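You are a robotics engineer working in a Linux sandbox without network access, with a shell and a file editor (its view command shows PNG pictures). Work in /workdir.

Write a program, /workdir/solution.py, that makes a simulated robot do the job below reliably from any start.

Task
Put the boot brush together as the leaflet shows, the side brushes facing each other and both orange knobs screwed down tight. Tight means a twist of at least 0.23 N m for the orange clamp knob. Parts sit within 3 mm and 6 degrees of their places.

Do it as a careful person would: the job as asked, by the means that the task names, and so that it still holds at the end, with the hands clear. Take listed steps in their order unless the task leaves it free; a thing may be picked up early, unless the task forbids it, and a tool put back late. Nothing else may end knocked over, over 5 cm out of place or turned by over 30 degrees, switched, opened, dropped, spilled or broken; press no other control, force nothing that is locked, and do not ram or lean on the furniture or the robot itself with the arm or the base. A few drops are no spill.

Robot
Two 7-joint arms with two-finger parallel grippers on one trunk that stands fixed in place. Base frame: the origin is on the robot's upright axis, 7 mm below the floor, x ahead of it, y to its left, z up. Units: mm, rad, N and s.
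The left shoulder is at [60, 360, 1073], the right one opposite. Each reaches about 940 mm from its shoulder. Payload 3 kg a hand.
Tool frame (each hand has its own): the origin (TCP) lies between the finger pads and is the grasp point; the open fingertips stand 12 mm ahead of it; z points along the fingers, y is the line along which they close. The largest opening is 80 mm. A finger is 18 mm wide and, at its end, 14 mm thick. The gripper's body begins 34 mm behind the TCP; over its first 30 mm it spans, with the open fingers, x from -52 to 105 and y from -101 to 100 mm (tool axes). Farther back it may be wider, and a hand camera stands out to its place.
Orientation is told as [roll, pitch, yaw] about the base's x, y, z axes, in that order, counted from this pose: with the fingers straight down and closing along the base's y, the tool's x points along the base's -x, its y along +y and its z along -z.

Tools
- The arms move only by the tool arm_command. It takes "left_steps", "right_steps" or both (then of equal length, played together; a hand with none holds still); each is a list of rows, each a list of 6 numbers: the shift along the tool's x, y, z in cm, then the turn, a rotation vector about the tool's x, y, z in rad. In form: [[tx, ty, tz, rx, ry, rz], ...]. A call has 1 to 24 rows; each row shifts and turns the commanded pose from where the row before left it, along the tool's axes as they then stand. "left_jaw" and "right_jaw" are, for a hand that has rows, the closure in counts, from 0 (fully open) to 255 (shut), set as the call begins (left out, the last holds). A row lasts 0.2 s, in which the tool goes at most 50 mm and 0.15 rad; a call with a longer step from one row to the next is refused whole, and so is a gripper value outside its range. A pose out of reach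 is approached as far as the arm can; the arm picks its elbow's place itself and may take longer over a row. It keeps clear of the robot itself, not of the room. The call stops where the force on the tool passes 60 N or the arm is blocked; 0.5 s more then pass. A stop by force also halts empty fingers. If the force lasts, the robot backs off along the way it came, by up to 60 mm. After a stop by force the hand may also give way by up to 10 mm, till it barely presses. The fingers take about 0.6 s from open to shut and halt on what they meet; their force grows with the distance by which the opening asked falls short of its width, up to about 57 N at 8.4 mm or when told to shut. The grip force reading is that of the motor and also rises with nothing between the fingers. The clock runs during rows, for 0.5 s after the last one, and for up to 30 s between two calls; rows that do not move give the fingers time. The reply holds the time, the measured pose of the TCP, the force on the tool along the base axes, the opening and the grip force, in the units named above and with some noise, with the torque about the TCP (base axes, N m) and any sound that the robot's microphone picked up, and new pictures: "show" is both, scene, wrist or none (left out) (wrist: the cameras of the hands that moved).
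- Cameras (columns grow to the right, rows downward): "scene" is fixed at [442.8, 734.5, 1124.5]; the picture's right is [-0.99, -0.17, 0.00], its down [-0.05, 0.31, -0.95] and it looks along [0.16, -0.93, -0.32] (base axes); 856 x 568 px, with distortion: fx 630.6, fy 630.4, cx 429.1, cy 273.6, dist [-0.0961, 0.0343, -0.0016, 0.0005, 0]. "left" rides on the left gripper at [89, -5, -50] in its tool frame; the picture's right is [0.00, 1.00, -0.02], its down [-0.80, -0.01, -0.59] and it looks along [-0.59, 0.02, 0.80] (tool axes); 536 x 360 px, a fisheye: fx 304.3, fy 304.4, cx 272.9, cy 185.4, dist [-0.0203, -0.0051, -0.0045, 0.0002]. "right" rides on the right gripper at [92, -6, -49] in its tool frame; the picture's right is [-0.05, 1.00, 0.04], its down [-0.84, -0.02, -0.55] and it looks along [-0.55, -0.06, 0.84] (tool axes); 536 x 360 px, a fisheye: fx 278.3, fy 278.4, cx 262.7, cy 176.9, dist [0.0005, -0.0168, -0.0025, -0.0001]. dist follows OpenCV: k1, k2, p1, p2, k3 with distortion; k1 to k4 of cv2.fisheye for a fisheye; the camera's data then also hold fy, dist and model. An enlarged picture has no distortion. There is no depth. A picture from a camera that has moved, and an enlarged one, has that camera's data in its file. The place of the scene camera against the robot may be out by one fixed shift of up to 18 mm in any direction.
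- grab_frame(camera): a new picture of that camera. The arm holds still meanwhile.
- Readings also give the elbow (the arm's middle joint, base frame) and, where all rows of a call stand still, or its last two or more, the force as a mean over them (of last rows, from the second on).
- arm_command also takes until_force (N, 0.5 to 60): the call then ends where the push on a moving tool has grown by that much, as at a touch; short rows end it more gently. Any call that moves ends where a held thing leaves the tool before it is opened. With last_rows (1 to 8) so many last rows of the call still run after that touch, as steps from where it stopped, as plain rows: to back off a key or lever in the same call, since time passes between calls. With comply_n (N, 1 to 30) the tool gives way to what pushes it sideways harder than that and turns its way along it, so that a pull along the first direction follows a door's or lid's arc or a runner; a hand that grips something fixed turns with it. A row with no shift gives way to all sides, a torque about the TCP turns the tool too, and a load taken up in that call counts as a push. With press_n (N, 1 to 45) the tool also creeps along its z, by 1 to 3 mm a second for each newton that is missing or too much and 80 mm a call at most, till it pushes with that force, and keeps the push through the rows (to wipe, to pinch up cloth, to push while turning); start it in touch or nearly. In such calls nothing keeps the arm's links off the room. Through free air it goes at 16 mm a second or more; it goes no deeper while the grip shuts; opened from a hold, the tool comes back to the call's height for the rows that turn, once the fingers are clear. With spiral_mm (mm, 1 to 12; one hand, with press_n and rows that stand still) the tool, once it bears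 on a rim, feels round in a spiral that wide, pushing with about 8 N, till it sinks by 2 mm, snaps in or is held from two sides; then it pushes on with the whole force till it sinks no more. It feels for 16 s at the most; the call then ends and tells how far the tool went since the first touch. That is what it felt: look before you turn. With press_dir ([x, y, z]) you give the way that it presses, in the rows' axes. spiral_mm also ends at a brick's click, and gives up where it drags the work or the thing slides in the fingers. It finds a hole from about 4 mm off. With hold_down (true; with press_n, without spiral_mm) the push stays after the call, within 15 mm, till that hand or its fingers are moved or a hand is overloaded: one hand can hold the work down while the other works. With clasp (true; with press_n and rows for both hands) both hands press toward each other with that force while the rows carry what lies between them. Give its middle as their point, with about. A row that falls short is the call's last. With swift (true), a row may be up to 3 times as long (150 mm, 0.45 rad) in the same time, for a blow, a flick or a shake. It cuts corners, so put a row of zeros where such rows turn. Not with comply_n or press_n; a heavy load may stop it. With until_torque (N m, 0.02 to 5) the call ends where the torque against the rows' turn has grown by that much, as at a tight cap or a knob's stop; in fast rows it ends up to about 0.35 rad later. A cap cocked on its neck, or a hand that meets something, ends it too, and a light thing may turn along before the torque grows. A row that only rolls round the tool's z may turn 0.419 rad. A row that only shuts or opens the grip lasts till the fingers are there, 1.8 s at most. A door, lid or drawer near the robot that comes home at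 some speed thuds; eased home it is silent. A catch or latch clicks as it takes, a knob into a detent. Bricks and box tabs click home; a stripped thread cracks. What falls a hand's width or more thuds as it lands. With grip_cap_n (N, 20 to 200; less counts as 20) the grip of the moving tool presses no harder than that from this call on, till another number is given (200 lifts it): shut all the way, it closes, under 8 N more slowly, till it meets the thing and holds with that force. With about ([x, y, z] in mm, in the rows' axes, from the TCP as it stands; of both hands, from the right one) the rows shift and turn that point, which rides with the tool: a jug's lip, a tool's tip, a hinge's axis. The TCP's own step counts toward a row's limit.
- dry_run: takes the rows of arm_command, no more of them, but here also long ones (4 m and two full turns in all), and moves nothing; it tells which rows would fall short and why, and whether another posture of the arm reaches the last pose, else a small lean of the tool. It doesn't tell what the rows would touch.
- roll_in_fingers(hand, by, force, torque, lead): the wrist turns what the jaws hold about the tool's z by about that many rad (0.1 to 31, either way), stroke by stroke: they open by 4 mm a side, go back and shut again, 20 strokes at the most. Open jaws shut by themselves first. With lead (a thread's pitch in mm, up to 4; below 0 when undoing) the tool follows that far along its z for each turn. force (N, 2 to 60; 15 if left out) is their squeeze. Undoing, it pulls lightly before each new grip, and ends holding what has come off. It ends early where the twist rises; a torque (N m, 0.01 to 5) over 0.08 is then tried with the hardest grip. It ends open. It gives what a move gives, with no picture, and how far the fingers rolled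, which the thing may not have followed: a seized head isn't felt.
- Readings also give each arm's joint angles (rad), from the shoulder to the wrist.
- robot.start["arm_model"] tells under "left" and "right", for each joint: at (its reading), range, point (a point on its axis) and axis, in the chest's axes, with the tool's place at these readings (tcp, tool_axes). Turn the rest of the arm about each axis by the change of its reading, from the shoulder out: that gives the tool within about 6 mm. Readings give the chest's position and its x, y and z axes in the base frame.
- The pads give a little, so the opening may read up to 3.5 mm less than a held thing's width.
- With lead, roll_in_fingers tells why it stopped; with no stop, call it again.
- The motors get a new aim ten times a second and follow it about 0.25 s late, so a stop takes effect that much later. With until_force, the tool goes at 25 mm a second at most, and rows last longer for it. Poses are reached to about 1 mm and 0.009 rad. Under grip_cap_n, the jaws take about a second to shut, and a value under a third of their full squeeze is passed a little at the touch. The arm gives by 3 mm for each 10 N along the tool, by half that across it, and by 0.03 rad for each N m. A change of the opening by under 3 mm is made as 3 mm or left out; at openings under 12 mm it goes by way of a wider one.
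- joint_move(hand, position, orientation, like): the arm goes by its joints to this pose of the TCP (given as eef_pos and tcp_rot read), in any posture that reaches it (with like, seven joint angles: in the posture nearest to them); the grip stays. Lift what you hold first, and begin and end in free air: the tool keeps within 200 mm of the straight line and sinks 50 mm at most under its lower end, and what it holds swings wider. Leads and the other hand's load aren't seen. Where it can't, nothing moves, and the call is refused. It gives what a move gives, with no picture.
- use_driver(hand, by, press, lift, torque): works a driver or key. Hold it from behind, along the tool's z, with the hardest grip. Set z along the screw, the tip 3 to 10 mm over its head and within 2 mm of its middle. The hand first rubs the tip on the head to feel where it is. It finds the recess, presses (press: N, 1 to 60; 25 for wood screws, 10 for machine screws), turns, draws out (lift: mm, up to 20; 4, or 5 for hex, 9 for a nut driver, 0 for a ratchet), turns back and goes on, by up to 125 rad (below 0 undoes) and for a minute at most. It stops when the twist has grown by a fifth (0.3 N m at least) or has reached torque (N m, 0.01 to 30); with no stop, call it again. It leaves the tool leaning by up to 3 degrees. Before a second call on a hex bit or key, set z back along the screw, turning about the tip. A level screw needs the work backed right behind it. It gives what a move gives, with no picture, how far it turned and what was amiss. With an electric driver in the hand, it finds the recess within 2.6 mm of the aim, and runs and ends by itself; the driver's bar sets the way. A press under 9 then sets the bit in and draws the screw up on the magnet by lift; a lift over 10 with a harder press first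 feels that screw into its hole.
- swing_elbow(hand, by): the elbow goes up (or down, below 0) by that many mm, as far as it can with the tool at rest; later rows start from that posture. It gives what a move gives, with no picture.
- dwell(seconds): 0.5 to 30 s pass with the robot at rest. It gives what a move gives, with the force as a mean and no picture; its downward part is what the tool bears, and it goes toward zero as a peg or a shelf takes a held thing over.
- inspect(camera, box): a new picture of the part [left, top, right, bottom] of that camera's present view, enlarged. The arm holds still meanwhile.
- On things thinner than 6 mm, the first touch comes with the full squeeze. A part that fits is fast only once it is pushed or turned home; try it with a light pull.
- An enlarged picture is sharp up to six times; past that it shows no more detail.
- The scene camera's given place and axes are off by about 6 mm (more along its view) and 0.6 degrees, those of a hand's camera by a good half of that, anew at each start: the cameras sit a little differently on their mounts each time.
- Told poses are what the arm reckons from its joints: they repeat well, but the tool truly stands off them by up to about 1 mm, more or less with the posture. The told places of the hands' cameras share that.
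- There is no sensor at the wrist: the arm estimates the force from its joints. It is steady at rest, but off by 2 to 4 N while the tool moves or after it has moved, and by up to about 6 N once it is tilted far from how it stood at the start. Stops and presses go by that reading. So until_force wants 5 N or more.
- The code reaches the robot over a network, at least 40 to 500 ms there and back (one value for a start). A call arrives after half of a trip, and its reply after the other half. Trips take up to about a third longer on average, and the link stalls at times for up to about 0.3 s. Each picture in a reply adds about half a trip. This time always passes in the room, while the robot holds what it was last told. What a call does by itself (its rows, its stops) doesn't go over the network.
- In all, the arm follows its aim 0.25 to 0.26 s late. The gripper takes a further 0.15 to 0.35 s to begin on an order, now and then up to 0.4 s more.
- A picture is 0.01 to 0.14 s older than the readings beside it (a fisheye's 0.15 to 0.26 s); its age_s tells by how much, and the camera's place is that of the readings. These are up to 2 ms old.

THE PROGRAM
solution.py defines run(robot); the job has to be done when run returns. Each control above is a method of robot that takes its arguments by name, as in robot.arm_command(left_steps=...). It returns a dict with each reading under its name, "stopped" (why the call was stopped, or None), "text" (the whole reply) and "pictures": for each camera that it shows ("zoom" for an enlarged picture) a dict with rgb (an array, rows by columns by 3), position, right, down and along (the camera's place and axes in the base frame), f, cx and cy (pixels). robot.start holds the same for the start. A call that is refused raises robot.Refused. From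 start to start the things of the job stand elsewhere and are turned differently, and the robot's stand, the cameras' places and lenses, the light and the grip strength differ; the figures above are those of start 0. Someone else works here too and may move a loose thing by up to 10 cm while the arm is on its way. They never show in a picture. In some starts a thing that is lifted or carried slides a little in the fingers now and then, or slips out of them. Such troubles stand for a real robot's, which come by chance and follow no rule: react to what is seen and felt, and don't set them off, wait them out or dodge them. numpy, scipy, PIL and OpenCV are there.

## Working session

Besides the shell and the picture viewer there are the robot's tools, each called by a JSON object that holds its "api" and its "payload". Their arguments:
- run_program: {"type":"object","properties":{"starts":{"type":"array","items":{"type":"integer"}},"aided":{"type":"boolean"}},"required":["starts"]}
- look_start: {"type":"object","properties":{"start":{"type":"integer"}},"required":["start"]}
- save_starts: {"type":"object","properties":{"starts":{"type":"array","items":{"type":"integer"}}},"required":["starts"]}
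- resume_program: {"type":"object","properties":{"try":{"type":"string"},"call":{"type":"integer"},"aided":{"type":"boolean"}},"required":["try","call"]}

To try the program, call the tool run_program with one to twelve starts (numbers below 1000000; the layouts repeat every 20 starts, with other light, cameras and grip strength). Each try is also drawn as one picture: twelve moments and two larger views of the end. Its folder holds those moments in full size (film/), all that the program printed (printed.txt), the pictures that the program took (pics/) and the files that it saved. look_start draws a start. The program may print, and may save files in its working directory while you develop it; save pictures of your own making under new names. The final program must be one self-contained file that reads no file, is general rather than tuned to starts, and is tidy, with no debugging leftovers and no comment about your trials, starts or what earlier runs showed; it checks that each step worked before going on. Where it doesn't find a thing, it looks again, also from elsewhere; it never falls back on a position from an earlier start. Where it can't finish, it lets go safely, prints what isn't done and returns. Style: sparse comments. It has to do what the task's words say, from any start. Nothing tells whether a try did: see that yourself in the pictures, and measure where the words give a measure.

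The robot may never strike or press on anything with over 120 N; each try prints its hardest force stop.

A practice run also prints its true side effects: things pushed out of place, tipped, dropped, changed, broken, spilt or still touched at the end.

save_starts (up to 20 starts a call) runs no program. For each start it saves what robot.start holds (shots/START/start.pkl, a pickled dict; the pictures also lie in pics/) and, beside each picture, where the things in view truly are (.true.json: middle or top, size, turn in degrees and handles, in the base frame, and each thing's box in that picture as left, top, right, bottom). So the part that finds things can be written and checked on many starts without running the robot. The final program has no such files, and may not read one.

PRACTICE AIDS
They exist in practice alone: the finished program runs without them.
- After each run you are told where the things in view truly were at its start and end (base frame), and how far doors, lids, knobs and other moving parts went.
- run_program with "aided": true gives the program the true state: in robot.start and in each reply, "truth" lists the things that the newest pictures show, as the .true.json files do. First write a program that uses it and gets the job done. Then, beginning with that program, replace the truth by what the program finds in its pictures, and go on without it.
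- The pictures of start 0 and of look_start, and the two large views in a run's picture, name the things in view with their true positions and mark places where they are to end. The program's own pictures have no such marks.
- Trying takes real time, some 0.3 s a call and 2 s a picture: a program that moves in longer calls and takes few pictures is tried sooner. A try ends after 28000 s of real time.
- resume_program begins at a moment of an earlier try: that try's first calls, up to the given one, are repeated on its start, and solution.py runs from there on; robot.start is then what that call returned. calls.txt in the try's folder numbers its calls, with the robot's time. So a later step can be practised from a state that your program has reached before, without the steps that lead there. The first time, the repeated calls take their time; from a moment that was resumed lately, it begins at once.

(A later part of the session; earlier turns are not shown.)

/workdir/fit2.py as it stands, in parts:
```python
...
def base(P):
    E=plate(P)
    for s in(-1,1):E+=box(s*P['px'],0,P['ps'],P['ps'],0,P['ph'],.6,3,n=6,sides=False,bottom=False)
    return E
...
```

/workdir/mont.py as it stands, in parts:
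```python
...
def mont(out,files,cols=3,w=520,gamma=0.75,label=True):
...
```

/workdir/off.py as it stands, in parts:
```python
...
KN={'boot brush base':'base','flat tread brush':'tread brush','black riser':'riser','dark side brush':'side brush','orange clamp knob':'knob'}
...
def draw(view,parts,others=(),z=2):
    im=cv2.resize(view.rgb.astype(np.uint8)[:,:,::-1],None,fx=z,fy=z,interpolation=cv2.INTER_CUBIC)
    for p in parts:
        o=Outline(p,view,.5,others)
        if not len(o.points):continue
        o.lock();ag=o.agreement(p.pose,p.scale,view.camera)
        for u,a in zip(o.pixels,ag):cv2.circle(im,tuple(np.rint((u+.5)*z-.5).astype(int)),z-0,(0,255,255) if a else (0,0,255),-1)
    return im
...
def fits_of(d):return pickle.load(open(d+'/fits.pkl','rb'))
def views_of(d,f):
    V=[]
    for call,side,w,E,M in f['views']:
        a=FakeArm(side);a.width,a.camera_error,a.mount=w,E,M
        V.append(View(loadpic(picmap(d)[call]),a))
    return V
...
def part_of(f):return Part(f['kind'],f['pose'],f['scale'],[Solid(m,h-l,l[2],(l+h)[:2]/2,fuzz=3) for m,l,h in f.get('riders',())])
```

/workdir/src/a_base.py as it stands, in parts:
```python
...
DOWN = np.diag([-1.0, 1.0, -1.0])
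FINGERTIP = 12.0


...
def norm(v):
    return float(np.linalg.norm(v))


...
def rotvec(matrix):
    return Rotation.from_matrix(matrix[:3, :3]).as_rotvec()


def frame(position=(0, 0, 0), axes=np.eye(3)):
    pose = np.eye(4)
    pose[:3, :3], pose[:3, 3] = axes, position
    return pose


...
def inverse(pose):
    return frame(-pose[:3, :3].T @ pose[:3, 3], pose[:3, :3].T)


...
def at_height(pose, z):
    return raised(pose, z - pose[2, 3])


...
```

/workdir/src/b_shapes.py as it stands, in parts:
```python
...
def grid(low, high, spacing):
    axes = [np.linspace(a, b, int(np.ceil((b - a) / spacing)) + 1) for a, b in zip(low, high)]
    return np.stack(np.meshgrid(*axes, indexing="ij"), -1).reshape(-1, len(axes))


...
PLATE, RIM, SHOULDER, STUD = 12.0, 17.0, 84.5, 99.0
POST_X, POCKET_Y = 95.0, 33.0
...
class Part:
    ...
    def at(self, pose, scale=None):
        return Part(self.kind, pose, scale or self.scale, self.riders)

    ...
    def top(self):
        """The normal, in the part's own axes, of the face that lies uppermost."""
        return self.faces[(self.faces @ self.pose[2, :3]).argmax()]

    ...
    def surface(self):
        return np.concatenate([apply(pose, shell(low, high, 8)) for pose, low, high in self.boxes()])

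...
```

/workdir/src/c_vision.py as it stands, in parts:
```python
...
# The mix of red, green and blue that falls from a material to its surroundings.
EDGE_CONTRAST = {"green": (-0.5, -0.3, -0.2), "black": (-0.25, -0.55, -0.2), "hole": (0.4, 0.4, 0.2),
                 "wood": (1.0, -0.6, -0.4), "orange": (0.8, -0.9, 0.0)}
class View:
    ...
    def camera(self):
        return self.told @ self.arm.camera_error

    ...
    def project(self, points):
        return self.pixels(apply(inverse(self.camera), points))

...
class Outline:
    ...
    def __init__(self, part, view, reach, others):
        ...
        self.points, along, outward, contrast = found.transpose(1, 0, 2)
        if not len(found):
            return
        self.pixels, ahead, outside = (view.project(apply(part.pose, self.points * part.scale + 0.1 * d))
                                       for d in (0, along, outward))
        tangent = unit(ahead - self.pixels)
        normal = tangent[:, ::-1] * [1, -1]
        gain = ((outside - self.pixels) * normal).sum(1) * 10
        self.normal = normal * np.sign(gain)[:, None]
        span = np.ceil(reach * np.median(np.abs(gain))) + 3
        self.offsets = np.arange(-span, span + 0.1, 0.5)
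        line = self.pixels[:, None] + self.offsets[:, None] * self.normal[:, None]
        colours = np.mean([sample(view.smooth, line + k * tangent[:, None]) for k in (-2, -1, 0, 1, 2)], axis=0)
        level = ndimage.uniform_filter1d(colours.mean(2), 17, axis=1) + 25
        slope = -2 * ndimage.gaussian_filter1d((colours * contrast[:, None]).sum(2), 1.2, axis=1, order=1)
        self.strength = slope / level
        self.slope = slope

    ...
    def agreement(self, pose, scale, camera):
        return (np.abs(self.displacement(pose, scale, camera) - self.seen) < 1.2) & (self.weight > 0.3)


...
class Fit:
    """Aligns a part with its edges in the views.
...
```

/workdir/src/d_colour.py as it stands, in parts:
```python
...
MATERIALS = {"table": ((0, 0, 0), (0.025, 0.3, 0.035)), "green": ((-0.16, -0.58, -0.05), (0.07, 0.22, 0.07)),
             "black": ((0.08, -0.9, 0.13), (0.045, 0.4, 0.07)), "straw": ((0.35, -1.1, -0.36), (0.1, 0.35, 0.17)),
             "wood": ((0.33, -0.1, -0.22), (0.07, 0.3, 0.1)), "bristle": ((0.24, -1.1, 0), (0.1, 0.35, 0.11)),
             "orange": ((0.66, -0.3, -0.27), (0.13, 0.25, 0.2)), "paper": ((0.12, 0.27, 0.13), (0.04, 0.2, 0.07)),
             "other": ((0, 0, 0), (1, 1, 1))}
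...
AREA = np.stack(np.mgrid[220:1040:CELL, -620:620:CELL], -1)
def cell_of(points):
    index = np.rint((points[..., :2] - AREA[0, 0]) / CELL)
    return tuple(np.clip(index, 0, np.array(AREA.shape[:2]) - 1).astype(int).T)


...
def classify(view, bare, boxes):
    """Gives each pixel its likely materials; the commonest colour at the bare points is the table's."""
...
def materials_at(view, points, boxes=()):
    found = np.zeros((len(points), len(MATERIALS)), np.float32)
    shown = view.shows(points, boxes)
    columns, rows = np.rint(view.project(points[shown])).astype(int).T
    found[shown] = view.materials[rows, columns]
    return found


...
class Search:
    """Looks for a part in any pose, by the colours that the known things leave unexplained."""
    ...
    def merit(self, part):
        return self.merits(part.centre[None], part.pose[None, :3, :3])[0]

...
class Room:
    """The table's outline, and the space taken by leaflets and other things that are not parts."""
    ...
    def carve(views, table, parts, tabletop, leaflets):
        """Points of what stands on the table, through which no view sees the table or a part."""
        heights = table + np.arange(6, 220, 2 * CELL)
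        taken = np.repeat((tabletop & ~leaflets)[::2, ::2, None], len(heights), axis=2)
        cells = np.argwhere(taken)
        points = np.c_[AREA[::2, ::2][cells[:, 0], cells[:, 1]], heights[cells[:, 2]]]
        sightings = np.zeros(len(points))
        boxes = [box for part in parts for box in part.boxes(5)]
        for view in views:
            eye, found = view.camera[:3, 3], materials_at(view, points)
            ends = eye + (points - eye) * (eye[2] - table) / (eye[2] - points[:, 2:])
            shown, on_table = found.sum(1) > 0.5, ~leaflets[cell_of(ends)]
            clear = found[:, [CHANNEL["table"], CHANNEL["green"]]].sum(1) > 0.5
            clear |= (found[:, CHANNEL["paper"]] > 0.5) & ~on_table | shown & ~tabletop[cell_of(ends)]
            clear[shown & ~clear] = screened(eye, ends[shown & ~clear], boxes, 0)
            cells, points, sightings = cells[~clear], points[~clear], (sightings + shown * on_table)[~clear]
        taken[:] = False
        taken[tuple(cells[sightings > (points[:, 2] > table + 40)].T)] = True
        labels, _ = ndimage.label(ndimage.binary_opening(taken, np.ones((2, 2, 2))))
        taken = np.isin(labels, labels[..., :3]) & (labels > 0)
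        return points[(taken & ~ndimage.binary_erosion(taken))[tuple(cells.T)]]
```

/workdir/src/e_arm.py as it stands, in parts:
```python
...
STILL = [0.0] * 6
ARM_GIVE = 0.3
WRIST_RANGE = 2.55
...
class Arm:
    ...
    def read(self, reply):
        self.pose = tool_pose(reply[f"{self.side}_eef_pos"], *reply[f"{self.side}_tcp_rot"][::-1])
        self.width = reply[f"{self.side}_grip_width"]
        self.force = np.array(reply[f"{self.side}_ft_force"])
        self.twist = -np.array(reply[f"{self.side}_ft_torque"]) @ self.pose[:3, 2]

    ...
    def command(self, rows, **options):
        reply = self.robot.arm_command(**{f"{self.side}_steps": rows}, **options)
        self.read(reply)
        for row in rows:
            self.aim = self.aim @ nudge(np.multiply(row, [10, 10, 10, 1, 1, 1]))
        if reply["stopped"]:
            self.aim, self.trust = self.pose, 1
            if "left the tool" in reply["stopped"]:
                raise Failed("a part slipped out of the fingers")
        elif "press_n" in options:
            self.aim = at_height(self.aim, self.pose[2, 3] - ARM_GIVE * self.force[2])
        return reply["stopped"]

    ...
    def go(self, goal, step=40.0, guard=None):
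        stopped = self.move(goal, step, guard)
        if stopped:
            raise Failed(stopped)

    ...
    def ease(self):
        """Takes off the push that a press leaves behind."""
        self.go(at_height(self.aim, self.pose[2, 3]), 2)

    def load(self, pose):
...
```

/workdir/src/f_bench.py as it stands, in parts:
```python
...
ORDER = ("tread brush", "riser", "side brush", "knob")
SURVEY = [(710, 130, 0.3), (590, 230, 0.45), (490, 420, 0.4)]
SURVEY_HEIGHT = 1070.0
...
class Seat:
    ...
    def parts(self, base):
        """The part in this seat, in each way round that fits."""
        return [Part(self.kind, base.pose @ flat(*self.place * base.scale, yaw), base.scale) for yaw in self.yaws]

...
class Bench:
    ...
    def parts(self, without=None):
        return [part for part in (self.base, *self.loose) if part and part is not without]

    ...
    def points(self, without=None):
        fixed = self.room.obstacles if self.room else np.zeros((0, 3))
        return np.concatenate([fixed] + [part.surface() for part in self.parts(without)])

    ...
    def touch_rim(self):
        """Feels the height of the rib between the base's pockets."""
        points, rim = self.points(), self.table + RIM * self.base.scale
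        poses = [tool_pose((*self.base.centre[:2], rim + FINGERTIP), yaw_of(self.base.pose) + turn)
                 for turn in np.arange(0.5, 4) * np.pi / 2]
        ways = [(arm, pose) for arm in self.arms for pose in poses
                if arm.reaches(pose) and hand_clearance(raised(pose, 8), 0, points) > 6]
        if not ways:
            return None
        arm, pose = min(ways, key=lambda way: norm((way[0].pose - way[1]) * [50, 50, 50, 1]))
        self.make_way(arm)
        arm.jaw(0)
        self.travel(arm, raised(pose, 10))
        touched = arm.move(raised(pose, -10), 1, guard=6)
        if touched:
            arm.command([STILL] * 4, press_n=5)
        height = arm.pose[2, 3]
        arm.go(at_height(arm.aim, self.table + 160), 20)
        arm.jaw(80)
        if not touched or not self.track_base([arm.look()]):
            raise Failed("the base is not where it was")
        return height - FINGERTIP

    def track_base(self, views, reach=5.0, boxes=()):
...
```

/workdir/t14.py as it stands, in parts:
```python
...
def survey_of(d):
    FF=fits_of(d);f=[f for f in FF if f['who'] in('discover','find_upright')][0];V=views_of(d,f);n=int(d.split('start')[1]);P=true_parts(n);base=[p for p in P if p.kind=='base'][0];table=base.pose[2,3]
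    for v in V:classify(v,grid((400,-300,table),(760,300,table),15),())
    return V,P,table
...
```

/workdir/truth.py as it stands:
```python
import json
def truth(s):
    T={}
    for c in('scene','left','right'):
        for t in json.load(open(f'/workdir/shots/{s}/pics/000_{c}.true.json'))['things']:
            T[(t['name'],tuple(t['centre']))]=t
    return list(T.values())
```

```bash
cd /workdir && cat off.py t14.py t13.py sf.py kn.py
```

```text
import glob,json,re,os,time
for f in sorted(glob.glob('/workdir/src/[a-z]_*.py')): exec(compile(open(f).read(),f,'exec'))
from mont import mont
from truth import truth
np.set_printoptions(suppress=True,linewidth=200,legacy="1.25")
class FakeArm:
    def __init__(s,side): s.side=side;s.width=80;s.camera_error=np.eye(4);s.mount=None
def loadpic(f):
    c=json.load(open(f[:-4]+'.json'));c['rgb']=cv2.imread(f)[:,:,::-1].copy();return c
def load_run(d):
    import pickle
    n=int(re.search(r'start(\d+)',d).group(1))
    st=pickle.load(open(f'/workdir/shots/{n}/start.pkl','rb'))
    arms={k:FakeArm(k) for k in('left','right')};V=[]
    for f in sorted(glob.glob(d+'/pics/*t.png')):
        a=arms[f[:-4].split('_')[-1]];v=View(loadpic(f),a);v.name=f
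        if a.mount is None:a.mount=inverse(tool_pose(st[a.side+'_eef_pos'],*st[a.side+'_tcp_rot'][::-1]))@v.told
        V.append(v)
    return n,arms,V
KN={'boot brush base':'base','flat tread brush':'tread brush','black riser':'riser','dark side brush':'side brush','orange clamp knob':'knob'}
def true_parts(n):
    T=truth(n%20);s=[t for t in T if t['name']=='boot brush base'][0]['size'][0]/240;o=[]
    for t in T:
        if t['name'] in KN:
            k=KN[t['name']];p=flat(*t['centre'][:2],t['foot_top_z'][0],np.radians(t['yaw']))
            if k=='side brush':p=p@flat(-13*s,0,0)
            o.append(Part(k,p,s))
    return o
def draw(view,parts,others=(),z=2):
    im=cv2.resize(view.rgb.astype(np.uint8)[:,:,::-1],None,fx=z,fy=z,interpolation=cv2.INTER_CUBIC)
    for p in parts:
        o=Outline(p,view,.5,others)
        if not len(o.points):continue
        o.lock();ag=o.agreement(p.pose,p.scale,view.camera)
        for u,a in zip(o.pixels,ag):cv2.circle(im,tuple(np.rint((u+.5)*z-.5).astype(int)),z-0,(0,255,255) if a else (0,0,255),-1)
    return im
import pickle,functools
@functools.lru_cache(None)
def fits_of(d):return pickle.load(open(d+'/fits.pkl','rb'))
def views_of(d,f):
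    V=[]
    for call,side,w,E,M in f['views']:
        a=FakeArm(side);a.width,a.camera_error,a.mount=w,E,M
        V.append(View(loadpic(picmap(d)[call]),a))
    return V
def showfits(items,out='tmp/a.png',cols=3,w=620,k=-1):
    ims=[]
    for d,i in items:
        f=fits_of(d)[i];im=draw(views_of(d,f)[k],[part_of(f)],f['others'])
        cv2.putText(im,'%s #%d %.2f'%(d[-8:],i,f['support']),(5,25),0,.9,(255,255,0),2);ims.append(im)
    mont(out,ims,cols,w)
@functools.lru_cache(None)
def picmap(d):
    C=[int(l.split()[0]) for l in open(d+'/calls.txt') if 'grab_frame' in l]
    P=sorted((f for f in glob.glob(d+'/pics/*.png') if '/000_' not in f),key=lambda f:int(os.path.basename(f).split('_')[0]))
    return dict(zip(C[len(C)-len(P):],P))

def part_of(f):return Part(f['kind'],f['pose'],f['scale'],[Solid(m,h-l,l[2],(l+h)[:2]/2,fuzz=3) for m,l,h in f.get('riders',())])
from off import *
import sys
def survey_of(d):
    FF=fits_of(d);f=[f for f in FF if f['who'] in('discover','find_upright')][0];V=views_of(d,f);n=int(d.split('start')[1]);P=true_parts(n);base=[p for p in P if p.kind=='base'][0];table=base.pose[2,3]
    for v in V:classify(v,grid((400,-300,table),(760,300,table),15),())
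    return V,P,table
if __name__=='__main__':
    ims=[]
    for d in sys.argv[1:]:
        V,P,table=survey_of(d);room=Room(V,table,P);O=room.obstacles
        for v in V[3:4]:
            m=v.materials;im=v.rgb.astype(np.uint8)[:,:,::-1].copy();ims.append(im[:,230:]);ims.append((np.dstack([m[...,CHANNEL['paper']],m[...,CHANNEL['table']],m[...,CHANNEL['green']]])*255).astype(np.uint8)[:,230:])
    mont('tmp/a.png',ims,6,215,.8)
from off import *
F=[(d,f) for d in sorted(glob.glob('runs/022_*')) for f in fits_of(d) if f['kind']=='riser' and f['who'] in('sits','discover','approach','check_hold')]
VV=[views_of(d,f) for d,f in F]
for c in [(-.25,-.55,-.2),(.2,-1.3,.7),(.35,-1,.35),(.3,-1.1,.6),(0,-1,.7),(.2,-1,.3),(.4,-1.4,.7)]:
    EDGE_CONTRAST['black']=c;R={}
    for (d,f),V in zip(F,VV):
        g=Fit(Part('riser',f['p0'],f['scale']),V,f['spread'],f['others'],f['axes'])
        e=min((g.part.centre-t['centre'] for t in f['truth']),key=norm) if f['truth'] else np.zeros(3)
        k=f['who']+('F' if f['who']=='discover' and f['support']<.75 else '')+('N' if f['spread'][0]==2 else '')
        R.setdefault(k,[]).append((g.support,min(9,norm(e[:2]))))
    print(c,*['%s %.2f/%.2f/%.2f e%.1f'%(k[:2]+k[-1],*np.percentile([x[0] for x in r],[0,50,100]),np.median([x[1] for x in r])) for k,r in R.items()])
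from off import *
import sys
# sf.py run start:idx ...
showfits([('runs/%s_start%s'%(sys.argv[1],a.split(':')[0]),int(a.split(':')[1])) for a in sys.argv[2:]])
import sys,glob,re,numpy as np
for d in sorted(glob.glob('runs/%s_start*'%sys.argv[1])):
    on=False;prev=None
    for l in open(d+'/log.txt'):
        m=re.search(r'cmd (.) (\d+) (\{.*\})? ?\[(.*?)\] \[(.*?)\] F \[(.*?)\] Tz (\S+)',l)
        if '> run' in l:on=True;tot=0;o=[];z0=z;tt=False
        if m:
            y=float(m[5].split(',')[2]);z=float(m[4].split(',')[2])
            if on and m[3] and 'press_n' in m[3] and 'spiral' not in m[3]:
                dy=(prev-y+.2)%(2*np.pi)-.2;tot+=dy
                if 'torque grew' in l:o.append('S%.1f'%tot)
                if tt:o.append('%d/%.2f'%(round(dy*1000),float(m[7])))
            prev=y
        if 'regrip left' in l:left=l.split()[-1]
        if '> tighten' in l:tt=True;o.append('left'+left+'[')
        if '< tighten' in l:tt=False;o.append(']'+l.split()[-1][0])
        if on and '> release' in l:on=False;print(d.split('start')[1],'z0',z0,'tot %.1f'%tot,*o)
```

```bash
cd /workdir && cat > t15.py <<'E'
from t14 import *
d='runs/022_start6'
V,P,table=survey_of(d)
print([ (t['name'],t['centre'],t['size'],t['yaw']) for t in truth(6) if t['name'] not in KN])
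room=Room(V,table,P);O=room.obstacles
ims=[]
for v in V:
    im=v.rgb.astype(np.uint8)[:,:,::-1].copy()
    for u in v.project(O[::3]):cv2.circle(im,tuple(np.rint(u).astype(int)),1,(0,0,255),-1)
    ims.append(im)
mont('tmp/a.png',ims,3,536)
E
python3 t15.py
```

```text
[('silver stud', [569.0, 338.0, 761.0], [18.0, 18.0, 20.0], -117.0), ('red heel stud', [590.0, 378.0, 763.0], [18.0, 18.0, 24.0], -117.0), ('long stud block', [600.0, 398.0, 748.0], [175.0, 44.0, 18.0], -117.0), ('silver stud', [610.0, 418.0, 761.0], [18.0, 18.0, 20.0], -117.0), ('silver stud', [631.0, 458.0, 761.0], [18.0, 18.0, 20.0], -117.0), ('short stud block', [591.0, 588.0, 748.0], [130.0, 44.0, 18.0], -91.0)]
```

View /workdir/tmp/a.png

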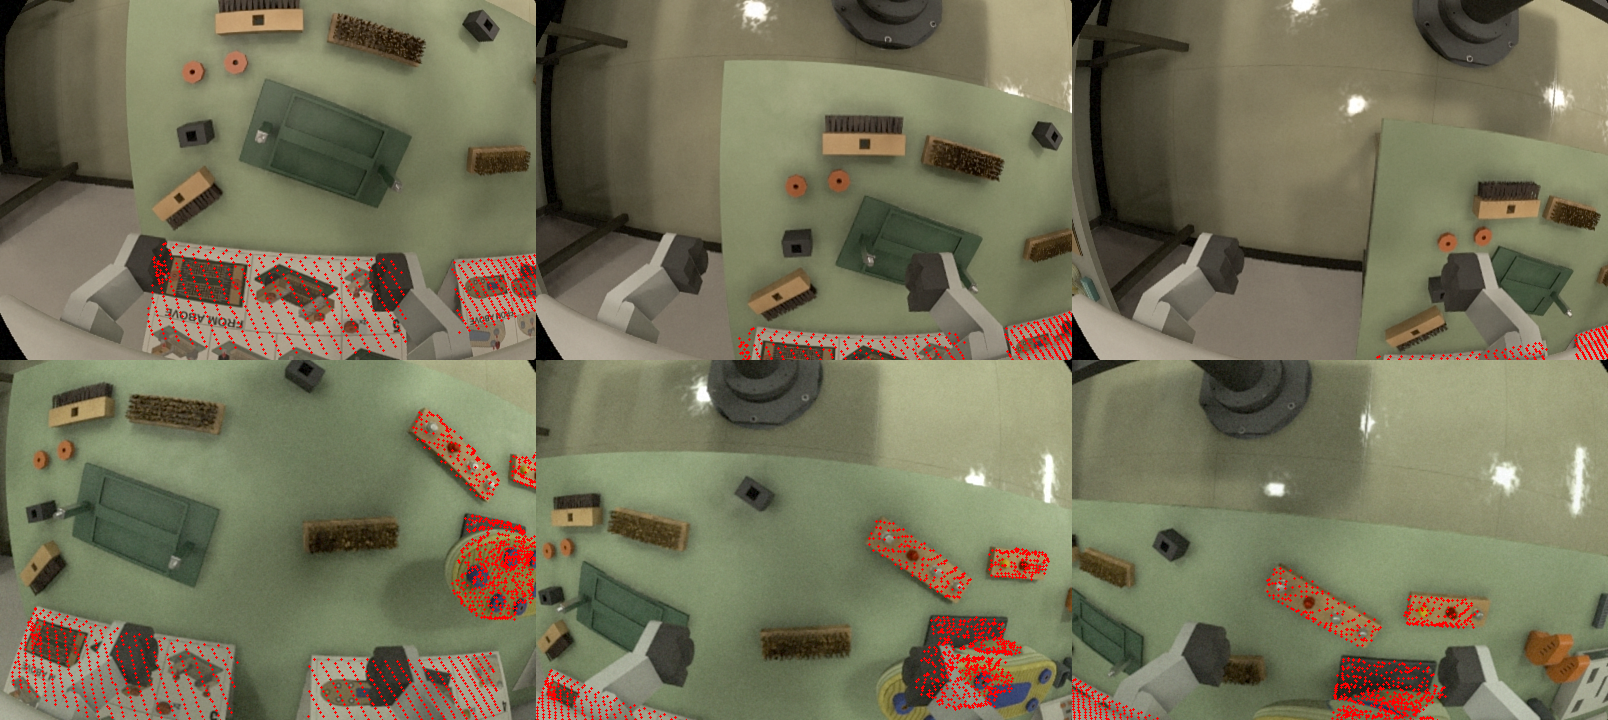

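```bash
cd /workdir && python3 - <<'E'
import re
s=open('src/d_colour.py').read()
s=s.replace("(sightings + shown * on_table)[~clear]","(sightings + shown * np.where(on_table, 1, 0.2))[~clear]")
s=s.replace("cells[sightings > (points[:, 2] > table + 40)]","cells[sightings > np.where(points[:, 2] > table + 40, 1.1, 0.9)]")
open('src/d_colour.py','w').write(s)
E
cat > t15.py <<'E'
from t14 import *
ims=[]
for d in sys.argv[1:]:
    V,P,table=survey_of(d)
    room=Room(V,table,P);O=room.obstacles
    H=np.zeros(AREA.shape[:2]);o=O[np.argsort(O[:,2])];H[cell_of(o)]=o[:,2]-table+1;H=ndimage.maximum_filter(H,2)
    im=cv2.applyColorMap(np.uint8(np.clip(H,0,255)),cv2.COLORMAP_JET);im[H==0]=np.where(room.top[H==0,None],200,120)
    for p in P:im[cell_of(p.surface())]=0
    cv2.putText(im,d[-7:],(5,20),0,.6,(255,255,255),2)
    ims.append(cv2.resize(im,(536,360),interpolation=0))
    v=V[4];im=v.rgb.astype(np.uint8)[:,:,::-1].copy()
    for u in v.project(O[::3]):cv2.circle(im,tuple(np.rint(u).astype(int)),1,(0,0,255),-1)
    ims.append(im)
mont('tmp/a.png',ims,4,400)
E
python3 t15.py runs/022_start*
```

```text
(no output)
```

View /workdir/tmp/a.png

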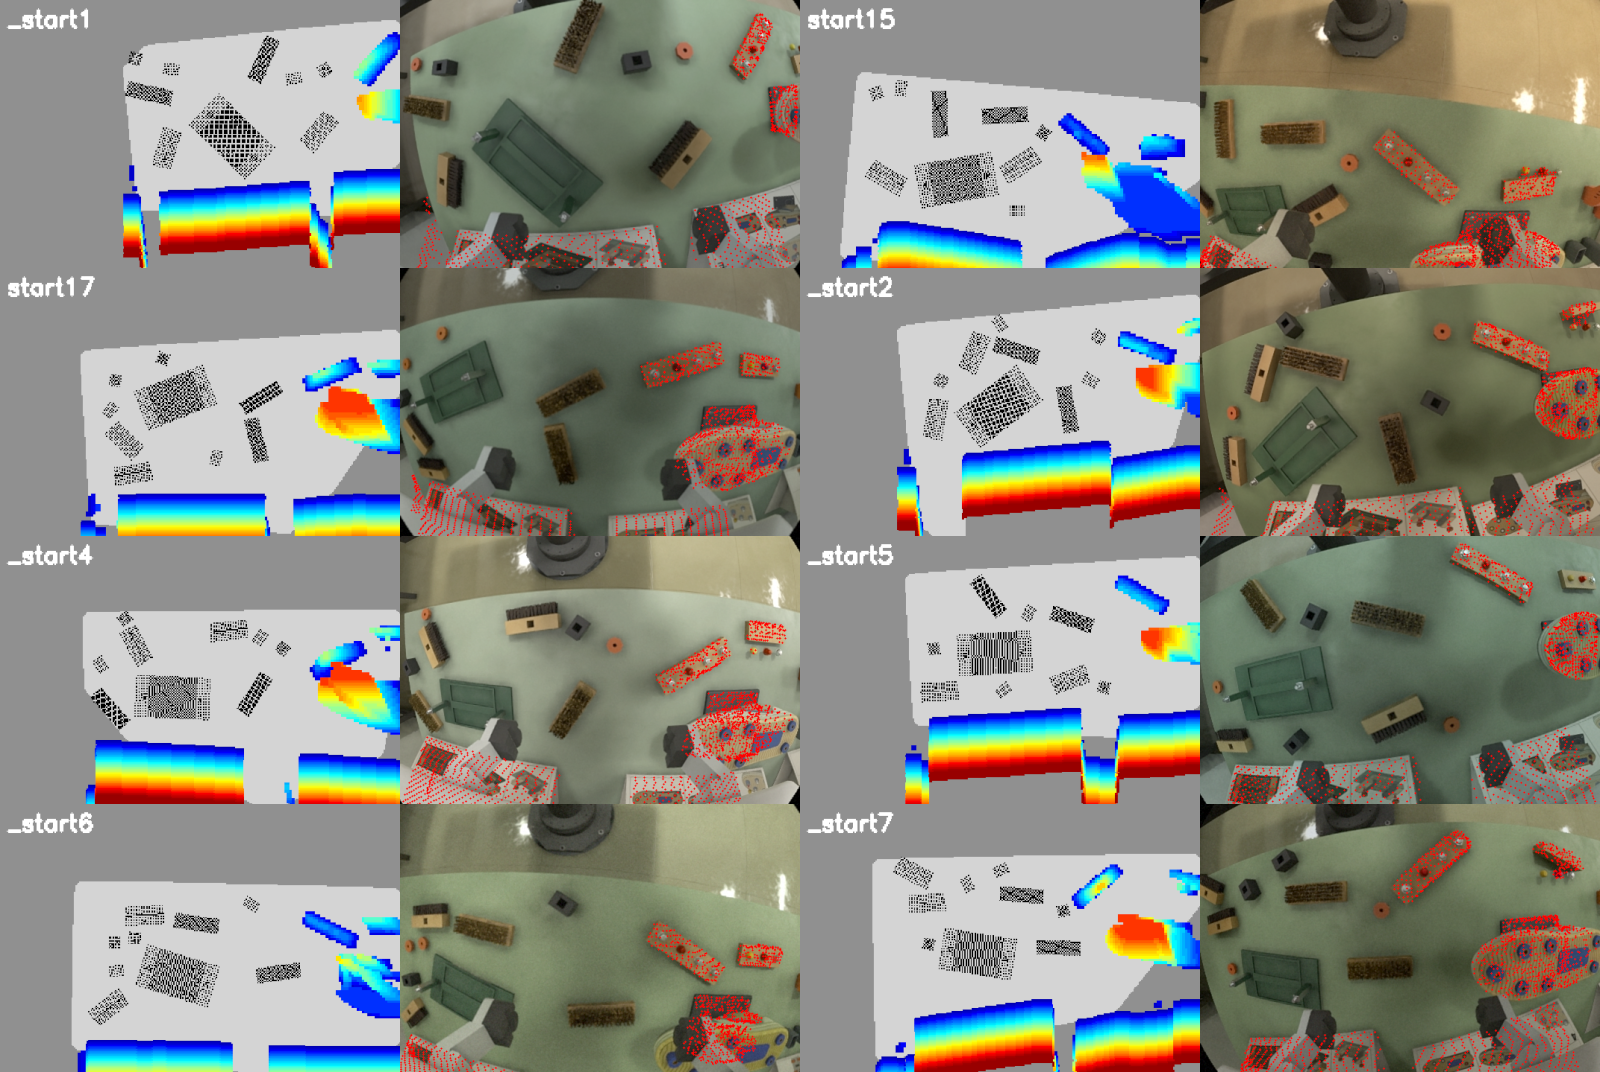

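```bash
cd /workdir && cat > t16.py <<'E'
from t14 import *
V,P,table=survey_of('runs/022_start6')
oc=Room.carve
def c(views, table, parts, tabletop, leaflets):
    points=np.array([[735,370,890],[745,400,890],[755,450,890],[765,520,890],[745,400,860]],float)
    for view in views:
        eye, found = view.camera[:3, 3], materials_at(view, points)
        ends = eye + (points - eye) * (eye[2] - table) / (eye[2] - points[:, 2:])
        print(np.round(eye))
        for f,e,u in zip(found,ends,view.project(points)):
            if f.sum()>.5:print('  ',np.round(u),list(MATERIALS)[f.argmax()],np.round(e[:2]),tabletop[cell_of(e)],leaflets[cell_of(e)])
    return oc(views, table, parts, tabletop, leaflets)
Room.carve=staticmethod(c)
Room(V,table,P)
E
python3 t16.py
```

```text
[ 641. -124. 1145.]
[ 533. -224. 1155.]
[ 430. -415. 1152.]
[ 641.  129. 1147.]
   [482. 217.] bristle [790. 512.] True False
   [496. 225.] wood [806. 559.] True False
   [518. 233.] wood [822. 639.] True False
   [483. 216.] black [789. 514.] True False
[ 534.  230. 1157.]
[ 431.  420. 1155.]
```

```bash
cd /workdir && python3 - <<'E'
s=open('src/f_bench.py').read()
s=s.replace("SURVEY = [(710, 130, 0.3), (590, 230, 0.45), (490, 420, 0.4)]","SURVEY = [(730, 370, 0.3), (710, 130, 0.3), (590, 230, 0.45), (490, 420, 0.4)]")
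s=s.replace("return height - FINGERTIP\n","return height - SHUT_FINGERTIP\n")
open('src/f_bench.py','w').write(s)
s=open('src/a_base.py').read()
s=s.replace("FINGERTIP = 12.0\n","FINGERTIP, SHUT_FINGERTIP = 12.0, 13.4\n")
open('src/a_base.py','w').write(s)
s=open('src/e_arm.py').read()
s=s.replace("ARM_GIVE = 0.3","ARM_GIVE = 0.63")
s=s.replace("""            self.aim = at_height(self.aim, self.pose[2, 3] - ARM_GIVE * self.force[2])
""","""            self.aim, self.trust = at_height(self.aim, self.pose[2, 3] - ARM_GIVE * self.force[2]), 1
""")
s=s.replace("        self.go(at_height(self.aim, self.pose[2, 3]), 2)\n","        self.command([STILL] * 5, press_n=1)\n")
open('src/e_arm.py','w').write(s)
s=open('src/c_vision.py').read()
s=s.replace('"black": (-0.25, -0.55, -0.2)','"black": (0.4, -1.4, 0.7)')
s=s.replace("""        self.normal = normal * np.sign(gain)[:, None]
""","""        self.normal = normal * np.sign(gain)[:, None]
        self.tolerance = np.maximum(1.2, 0.7 * np.abs(gain))
""")
s=s.replace("self.seen) < 1.2) & (self.weight > 0.3)","self.seen) < self.tolerance) & (self.weight > 0.3)")
open('src/c_vision.py','w').write(s)
E
cat > t17.py <<'E'
from off import *
import sys
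for d in sorted(glob.glob('runs/022_*')):
    FF=fits_of(d)
    for i,f in enumerate(FF):
        if f['who']=='check_hold' and f['spread'][0]==2:
            V=views_of(d,f);p=Part(f['kind'],f['p0'],f['scale']);ax=f['axes'];o=[]
            t=min(f['truth'],key=lambda t:norm(p.centre-t['centre']))
            for sp in (f['spread'],(10,1,10,0,0,0),(10,1,10,0,.25,0)):
                g=Fit(p,V,sp,(),ax);o.append('%.2f/%d %s p%.0f'%(g.support,g.visible,np.round((g.part.centre-t['centre'])@ax,1),np.degrees(rotvec(g.part.pose@inverse(p.pose))@ax[:,1])))
            if f['kind'] in sys.argv[1:]:print(d[-2:],i,f['kind'][:2],np.round((p.centre-t['centre'])@ax,1),'t',t.get('tilt'),'|',' | '.join(o))
E
python3 t17.py riser knob | sed 's/  */ /g; s/\[ /[/g'
```

```text
t1 72 ri [-0.7 -0.6 -2.6] t 1 | 0.80/66 [-0.7 -0.7 -2.6] p-0 | 0.86/64 [-0.6 -0.7 -2.8] p-0 | 0.86/64 [-0.7 -0.8 -2.7] p1
t1 80 ri [-1. -0.1 -2.8] t 0 | 0.66/50 [-0.7 -0.6 -2.8] p-0 | 0.73/48 [-1.4 -0.6 -2.2] p-0 | 0.71/48 [-1.4 -0.6 -2.1] p0
t1 108 kn [0.5 0.1 -2.3] t 0 | 0.89/27 [0.4 -0.3 -2.3] p0 | 0.89/27 [0.3 -0.3 -2.2] p0 | 0.85/26 [0.6 -0.3 -2.3] p1
t1 117 kn [-0.3 0. -2.3] t 0 | 0.92/38 [-2. -0.1 -2.3] p-0 | 1.00/38 [-0. -0.1 -3.3] p-0 | 1.00/38 [0.1 -0.1 -3.4] p0
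15 74 ri [-0.5 -0.1 -7.4] t 0 | 0.47/58 [-1.1 -0.2 -7.4] p-0 | 0.77/66 [-0.9 -0.2 -1.2] p-0 | 0.77/66 [-0.9 -0.2 -1.2] p0
15 83 ri [-0.6 0.3 -7.2] t 0 | 0.32/65 [1.3 0.7 -7.2] p-0 | 0.44/70 [1.2 1. -2.5] p-0 | 0.53/74 [4.3 0.7 -6.4] p-5
15 87 ri [4.6 0.3 -7.1] t 5 | 0.58/74 [4.6 0.3 -7.1] p0 | 0.57/74 [4.3 0.4 -6.8] p0 | 0.58/74 [3.9 0.5 -6.4] p1
15 97 ri [-0.7 0.4 -1.5] t 0 | 0.37/60 [-1.7 0.1 -1.5] p0 | 0.48/61 [0.9 1. -3.1] p0 | 0.60/65 [3.8 0.7 -6.4] p-5
15 101 ri [4.5 0.3 -5.5] t 4 | 0.71/65 [4.5 0.3 -5.5] p0 | 0.69/65 [4.6 0.3 -5.6] p0 | 0.70/66 [4.9 0.3 -5.8] p-0
15 139 kn [-0.2 -0.9 -9.3] t 0 | 0.11/38 [1.7 -1.6 -9.3] p-0 | 1.00/40 [-0.1 -1. -1.6] p-0 | 1.00/40 [0.1 -0.9 -1.8] p0
15 143 kn [0.2 -0.4 -1.8] t 0 | 1.00/40 [0.1 -0.4 -1.8] p-0 | 1.00/40 [-0. -0.4 -1.7] p-0 | 1.00/40 [0.1 -0.4 -1.8] p0
15 147 kn [0.3 -0.5 -1.4] t 1 | 1.00/40 [0.3 -0.4 -1.4] p0 | 1.00/40 [0.2 -0.5 -1.3] p0 | 1.00/40 [0.3 -0.4 -1.4] p0
15 151 kn [-0.3 0.2 -1.7] t 0 | 1.00/40 [-0.4 0.2 -1.7] p0 | 1.00/40 [-0.6 0.1 -1.5] p0 | 1.00/40 [-0.4 0.2 -1.7] p0
15 155 kn [-0.6 -0.6 -1.7] t 0 | 1.00/40 [-0.5 -0.5 -1.7] p-0 | 1.00/40 [-0.6 -0.6 -1.6] p-0 | 1.00/40 [-0.3 -0.5 -1.8] p1
15 164 kn [-0.3 -0.2 -1.6] t 0 | 1.00/38 [-0.7 -0.4 -1.6] p0 | 1.00/38 [0.1 -0.3 -2.1] p0 | 1.00/38 [0.5 -0.3 -2.3] p1
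17 73 ri [-0.4 -0.5 -1.2] t 0 | 0.75/64 [-0.9 -0. -1.2] p-0 | 0.75/64 [-0.7 -0. -1.4] p-0 | 0.75/64 [-0.7 -0. -1.4] p-0
17 81 ri [0.5 0. -0.1] t 3 | 0.54/68 [-1.7 -0.2 -0.1] p0 | 0.74/68 [0.4 -0.4 -1.9] p0 | 0.72/68 [0.5 -0.3 -2. ] p-0
17 105 kn [-1.2 -0.3 -1.1] t 0 | 0.97/40 [-0.7 0.2 -1.1] p0 | 0.97/40 [-0.2 0.2 -1.4] p0 | 0.97/40 [-0.4 0.2 -1.3] p-0
17 114 kn [-0.7 -0.2 -1.1] t 0 | 1.00/40 [-1.5 0.2 -1.1] p-0 | 1.00/38 [-0.6 0.2 -1.6] p-0 | 1.00/38 [-0.4 0.2 -1.8] p0
t2 79 ri [-1. 0.8 -1.1] t 0 | 0.80/65 [-1.3 0.8 -1.1] p0 | 0.80/65 [-1.2 0.8 -1.2] p0 | 0.78/65 [-1.2 0.8 -1.2] p0
t2 109 ri [0.5 0.7 -1.4] t 1 | 0.79/58 [0.2 0.7 -1.4] p0 | 0.74/58 [-0.3 0.6 -0.8] p0 | 0.76/58 [-0.2 0.6 -0.9] p-0
t2 190 kn [-0.8 0.6 -3.8] t 0 | 1.00/40 [1.2 1.3 -3.8] p-0 | 1.00/40 [-0.3 1.2 -2.7] p-0 | 1.00/40 [0. 1.2 -2.9] p0
t2 194 kn [1.4 0.6 -3.4] t 0 | 1.00/40 [1.4 0.5 -3.4] p-0 | 1.00/40 [-0.1 0.4 -2.3] p-0 | 1.00/40 [0.2 0.4 -2.5] p0
t2 202 kn [-0.2 -0.1 -0.3] t 0 | 1.00/38 [-0.2 -0.3 -0.3] p0 | 1.00/38 [0.1 -0.4 -0.5] p0 | 1.00/38 [0.1 -0.4 -0.5] p0
t4 91 ri [-0. 0.3 -1.1] t 0 | 0.71/70 [0.7 -0.2 -1.1] p-0 | 0.75/68 [-0.1 -0. -0.4] p-0 | 0.74/68 [-0.2 -0. -0.4] p0
t4 100 ri [0.4 -0.1 -0.9] t 0 | 0.56/70 [1.9 -0.8 -0.9] p0 | 0.71/68 [-0.2 -0.8 0.2] p0 | 0.68/68 [0.2 -0.8 -0. ] p0
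t5 72 ri [0.1 0.2 -1.5] t 0 | 0.78/58 [-0.7 0.9 -1.5] p0 | 0.79/58 [-0.4 0.9 -1.9] p0 | 0.79/58 [-0.6 0.9 -1.6] p1
t5 80 ri [0.2 -0.7 -1.4] t 0 | 0.71/63 [-0.3 -0.1 -1.4] p0 | 0.73/62 [0.1 -0.1 -2. ] p0 | 0.79/61 [2.3 -0.5 -4. ] p-2
t5 104 kn [-0.7 0.2 -1.6] t 0 | 1.00/40 [-1.4 0.7 -1.6] p-0 | 1.00/40 [-0.1 0.9 -2.4] p-0 | 1.00/40 [0.1 0.9 -2.6] p0
t5 112 kn [0.1 -0.8 -1.6] t 0 | 1.00/40 [-0.5 0.1 -1.6] p-0 | 1.00/40 [0.6 0. -2.3] p-0 | 1.00/40 [0.4 0.1 -2.2] p-0
t6 146 ri [-0.2 -0.4 -1.7] t 0 | 0.65/66 [-0.5 -0.1 -1.7] p0 | 0.68/66 [0.4 -0.1 -3.1] p0 | 0.68/66 [0.2 -0.1 -2.7] p1
t6 150 ri [-1. -0.2 -1.3] t 0 | 0.67/66 [-1. -0.2 -1.3] p0 | 0.76/66 [-0. -0.2 -2.8] p0 | 0.71/66 [-0.3 -0.2 -2.4] p1
t6 158 ri [-0.2 0.2 -1.8] t 0 | 0.63/68 [-1.8 -0.1 -1.8] p0 | 0.69/70 [0.2 0.4 -2.9] p0 | 0.69/68 [0.3 0.4 -2.9] p0
t6 168 ri [-0.2 0.3 -2.2] t 0 | 0.59/68 [-2.7 0.1 -2.2] p0 | 0.76/68 [-0.2 0.6 -3.6] p0 | 0.76/68 [-0.2 0.6 -3.6] p0
t6 196 kn [0.5 -0.1 -2.1] t 1 | 1.00/38 [-0.9 0.2 -2.1] p0 | 1.00/38 [1.1 0.3 -3.3] p0 | 1.00/38 [1.2 0.3 -3.3] p0
t7 73 ri [-1.1 -0.6 -1.9] t 0 | 0.77/66 [-1.8 -0. -1.9] p0 | 0.77/66 [-1.8 -0. -1.8] p0 | 0.76/67 [-1.8 -0. -1.8] p1
t7 81 ri [-0.3 -0.4 -1.5] t 0 | 0.69/68 [-0.8 0.1 -1.5] p-0 | 0.69/68 [-0.6 0.2 -1.6] p-0 | 0.68/68 [-0.5 0.2 -1.6] p1
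```

```bash
cd /workdir && cat > t18.py <<'E'
from off import *
ims=[]
for d,i in (('15',83),('15',97),('4',100)):
    d='runs/022_start'+d;f=fits_of(d)[i];V=views_of(d,f);p=Part(f['kind'],f['p0'],f['scale']);ax=f['axes']
    t=min(f['truth'],key=lambda t:norm(p.centre-t['centre']))
    tp=p.at(frame(t['centre']-p.centre+[0,0,1.4])@p.pose)
    g=Fit(p,V,(10,1,10,0,0,0),(),ax)
    for q in (tp,g.part):ims.append(np.uint8(np.clip(draw(V[0],[q],(),2)[200:620,360:780]*1.6,0,255)))
mont('tmp/a.png',ims,6,260,1)
E
python3 t18.py; cat mont.py
```

```text
import sys,cv2,numpy as np
def mont(out,files,cols=3,w=520,gamma=0.75,label=True):
    ims=[]
    for f in files:
        im=cv2.imread(f) if isinstance(f,str) else f
        s=w/im.shape[1]
        im=cv2.resize(im,(w,int(im.shape[0]*s)),interpolation=cv2.INTER_AREA if s<1 else cv2.INTER_CUBIC)
        im=(255*(im/255.)**gamma).astype(np.uint8)
        if label and isinstance(f,str): cv2.putText(im,f[-38:],(3,12),0,0.4,(0,255,255),1)
        ims.append(im)
    rows=[]
    for i in range(0,len(ims),cols):
        r=ims[i:i+cols];h=max(x.shape[0] for x in r)
        r=[np.pad(x,((0,h-x.shape[0]),(0,0),(0,0))) for x in r]+[np.zeros((h,w,3),np.uint8)]*(cols-len(r))
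        rows.append(np.hstack(r))
    cv2.imwrite(out,np.vstack(rows))
if __name__=='__main__':
    mont(sys.argv[1],sys.argv[4:],int(sys.argv[2]),int(sys.argv[3]))
```

View /workdir/tmp/a.png

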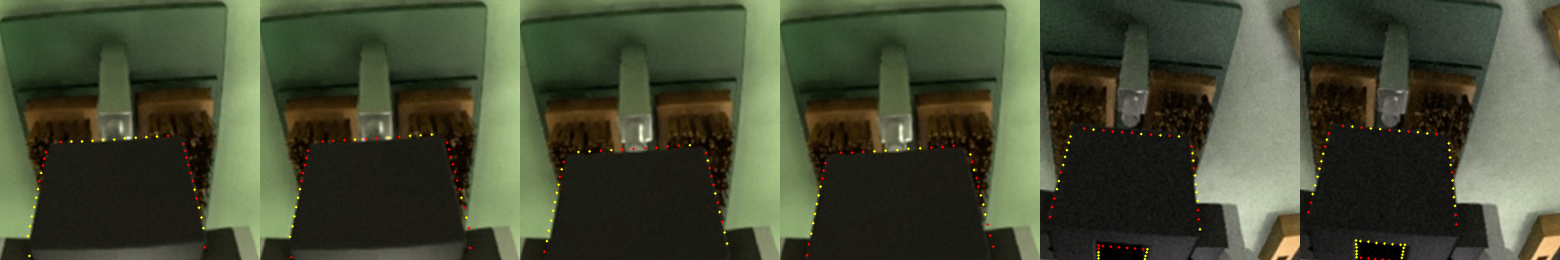

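```bash
cd /workdir && cat > t19.py <<'E'
from off import *
import sys
class B: pass
R={}
for d in sorted(glob.glob('runs/022_*')):
    FF=fits_of(d)
    seats=[Seat("tread brush", (0, side * POCKET_Y, PLATE), (0, np.pi)) for side in (1, -1)]
    for x, inward in ((POST_X, np.pi), (-POST_X, 0)):
        seats += [Seat("riser", (x, 0, PLATE), (0, np.pi)), Seat("side brush", (x, 0, PLATE + 43), (inward,)),Seat("knob", (x, 0, PLATE + 75), np.arange(8) * np.pi / 4)]
    for i,f in enumerate(FF):
        if f['who']!='sits':continue
        a,b=FF[i-2],FF[i-1];base=part_of(b if b['support']>a['support']+.15 else a);V=views_of(d,f);table=base.pose[2,3]
        for v in V:classify(v,grid((400,-300,table),(760,300,table),15),f['others'])
        for kind in ORDER[ORDER.index(f['kind']):][:2]:
          S=Search(Part(kind,np.eye(4),base.scale),V,[base],table)
          for s in seats:
            if s.kind!=kind:continue
            p=s.parts(base)[0]
            if any(norm((r.low+r.high)/2-(s.riders[0].low+s.riders[0].high)/2)<1 for r in base.riders):continue
            pos=kind==f['kind'] and norm(f['p0'][:3,3]-p.pose[:3,3])<5
            if not pos and kind==f['kind'] and any(norm(p.centre-t['centre'])<10 for t in f['truth']):continue
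            g=Fit(p,V,(1.5,1.5,3,0,0,.06),f['others']);m=S.merit(g.part)
            R.setdefault((kind,pos),[]).append((g.support,m,g.support+m,g.visible))
for k in sorted(R):print(k,len(R[k]),*[np.round(np.percentile(x,[0,10,50,90,100]),2) for x in np.array(R[k]).T])
E
python3 t19.py
```

```text
('knob', False) 28 [0.   0.03 0.1  0.16 0.23] [-0.64 -0.52 -0.35 -0.18 -0.04] [-0.62 -0.45 -0.25 -0.04 -0.02] [ 26.   45.7  99.5 114.3 124. ]
('knob', True) 8 [0.76 0.8  0.89 1.   1.  ] [0.36 0.44 0.54 0.61 0.65] [1.29 1.33 1.42 1.52 1.54] [ 62.   83.7 115.  124.  124. ]
('riser', False) 40 [0.   0.05 0.11 0.19 0.25] [-0.7  -0.64 -0.44 -0.23 -0.16] [-0.65 -0.6  -0.28 -0.07  0.09] [ 42.   62.1  85.   99.  112. ]
('riser', True) 16 [0.55 0.67 0.83 1.   1.  ] [0.14 0.17 0.31 0.41 0.42] [0.88 1.02 1.14 1.23 1.42] [ 63.  67.  86. 117. 120.]
('side brush', False) 38 [0.   0.02 0.06 0.17 0.24] [-0.65 -0.6  -0.49 -0.37 -0.3 ] [-0.63 -0.54 -0.41 -0.25 -0.09] [ 34.   50.7  76.  151.3 169. ]
('side brush', True) 12 [0.7  0.8  0.97 1.   1.  ] [0.32 0.32 0.41 0.52 0.54] [1.1  1.19 1.37 1.49 1.54] [ 78.   80.8 106.5 121.  122. ]
('tread brush', False) 8 [0.   0.   0.   0.36 0.44] [-0.76 -0.72 -0.69 -0.65 -0.65] [-0.7  -0.7  -0.66 -0.35 -0.32] [12. 12. 14. 16. 16.]
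('tread brush', True) 16 [1. 1. 1. 1. 1.] [0.25 0.37 0.4  0.45 0.45] [1.25 1.37 1.4  1.45 1.45] [12. 12. 16. 16. 40.]
```

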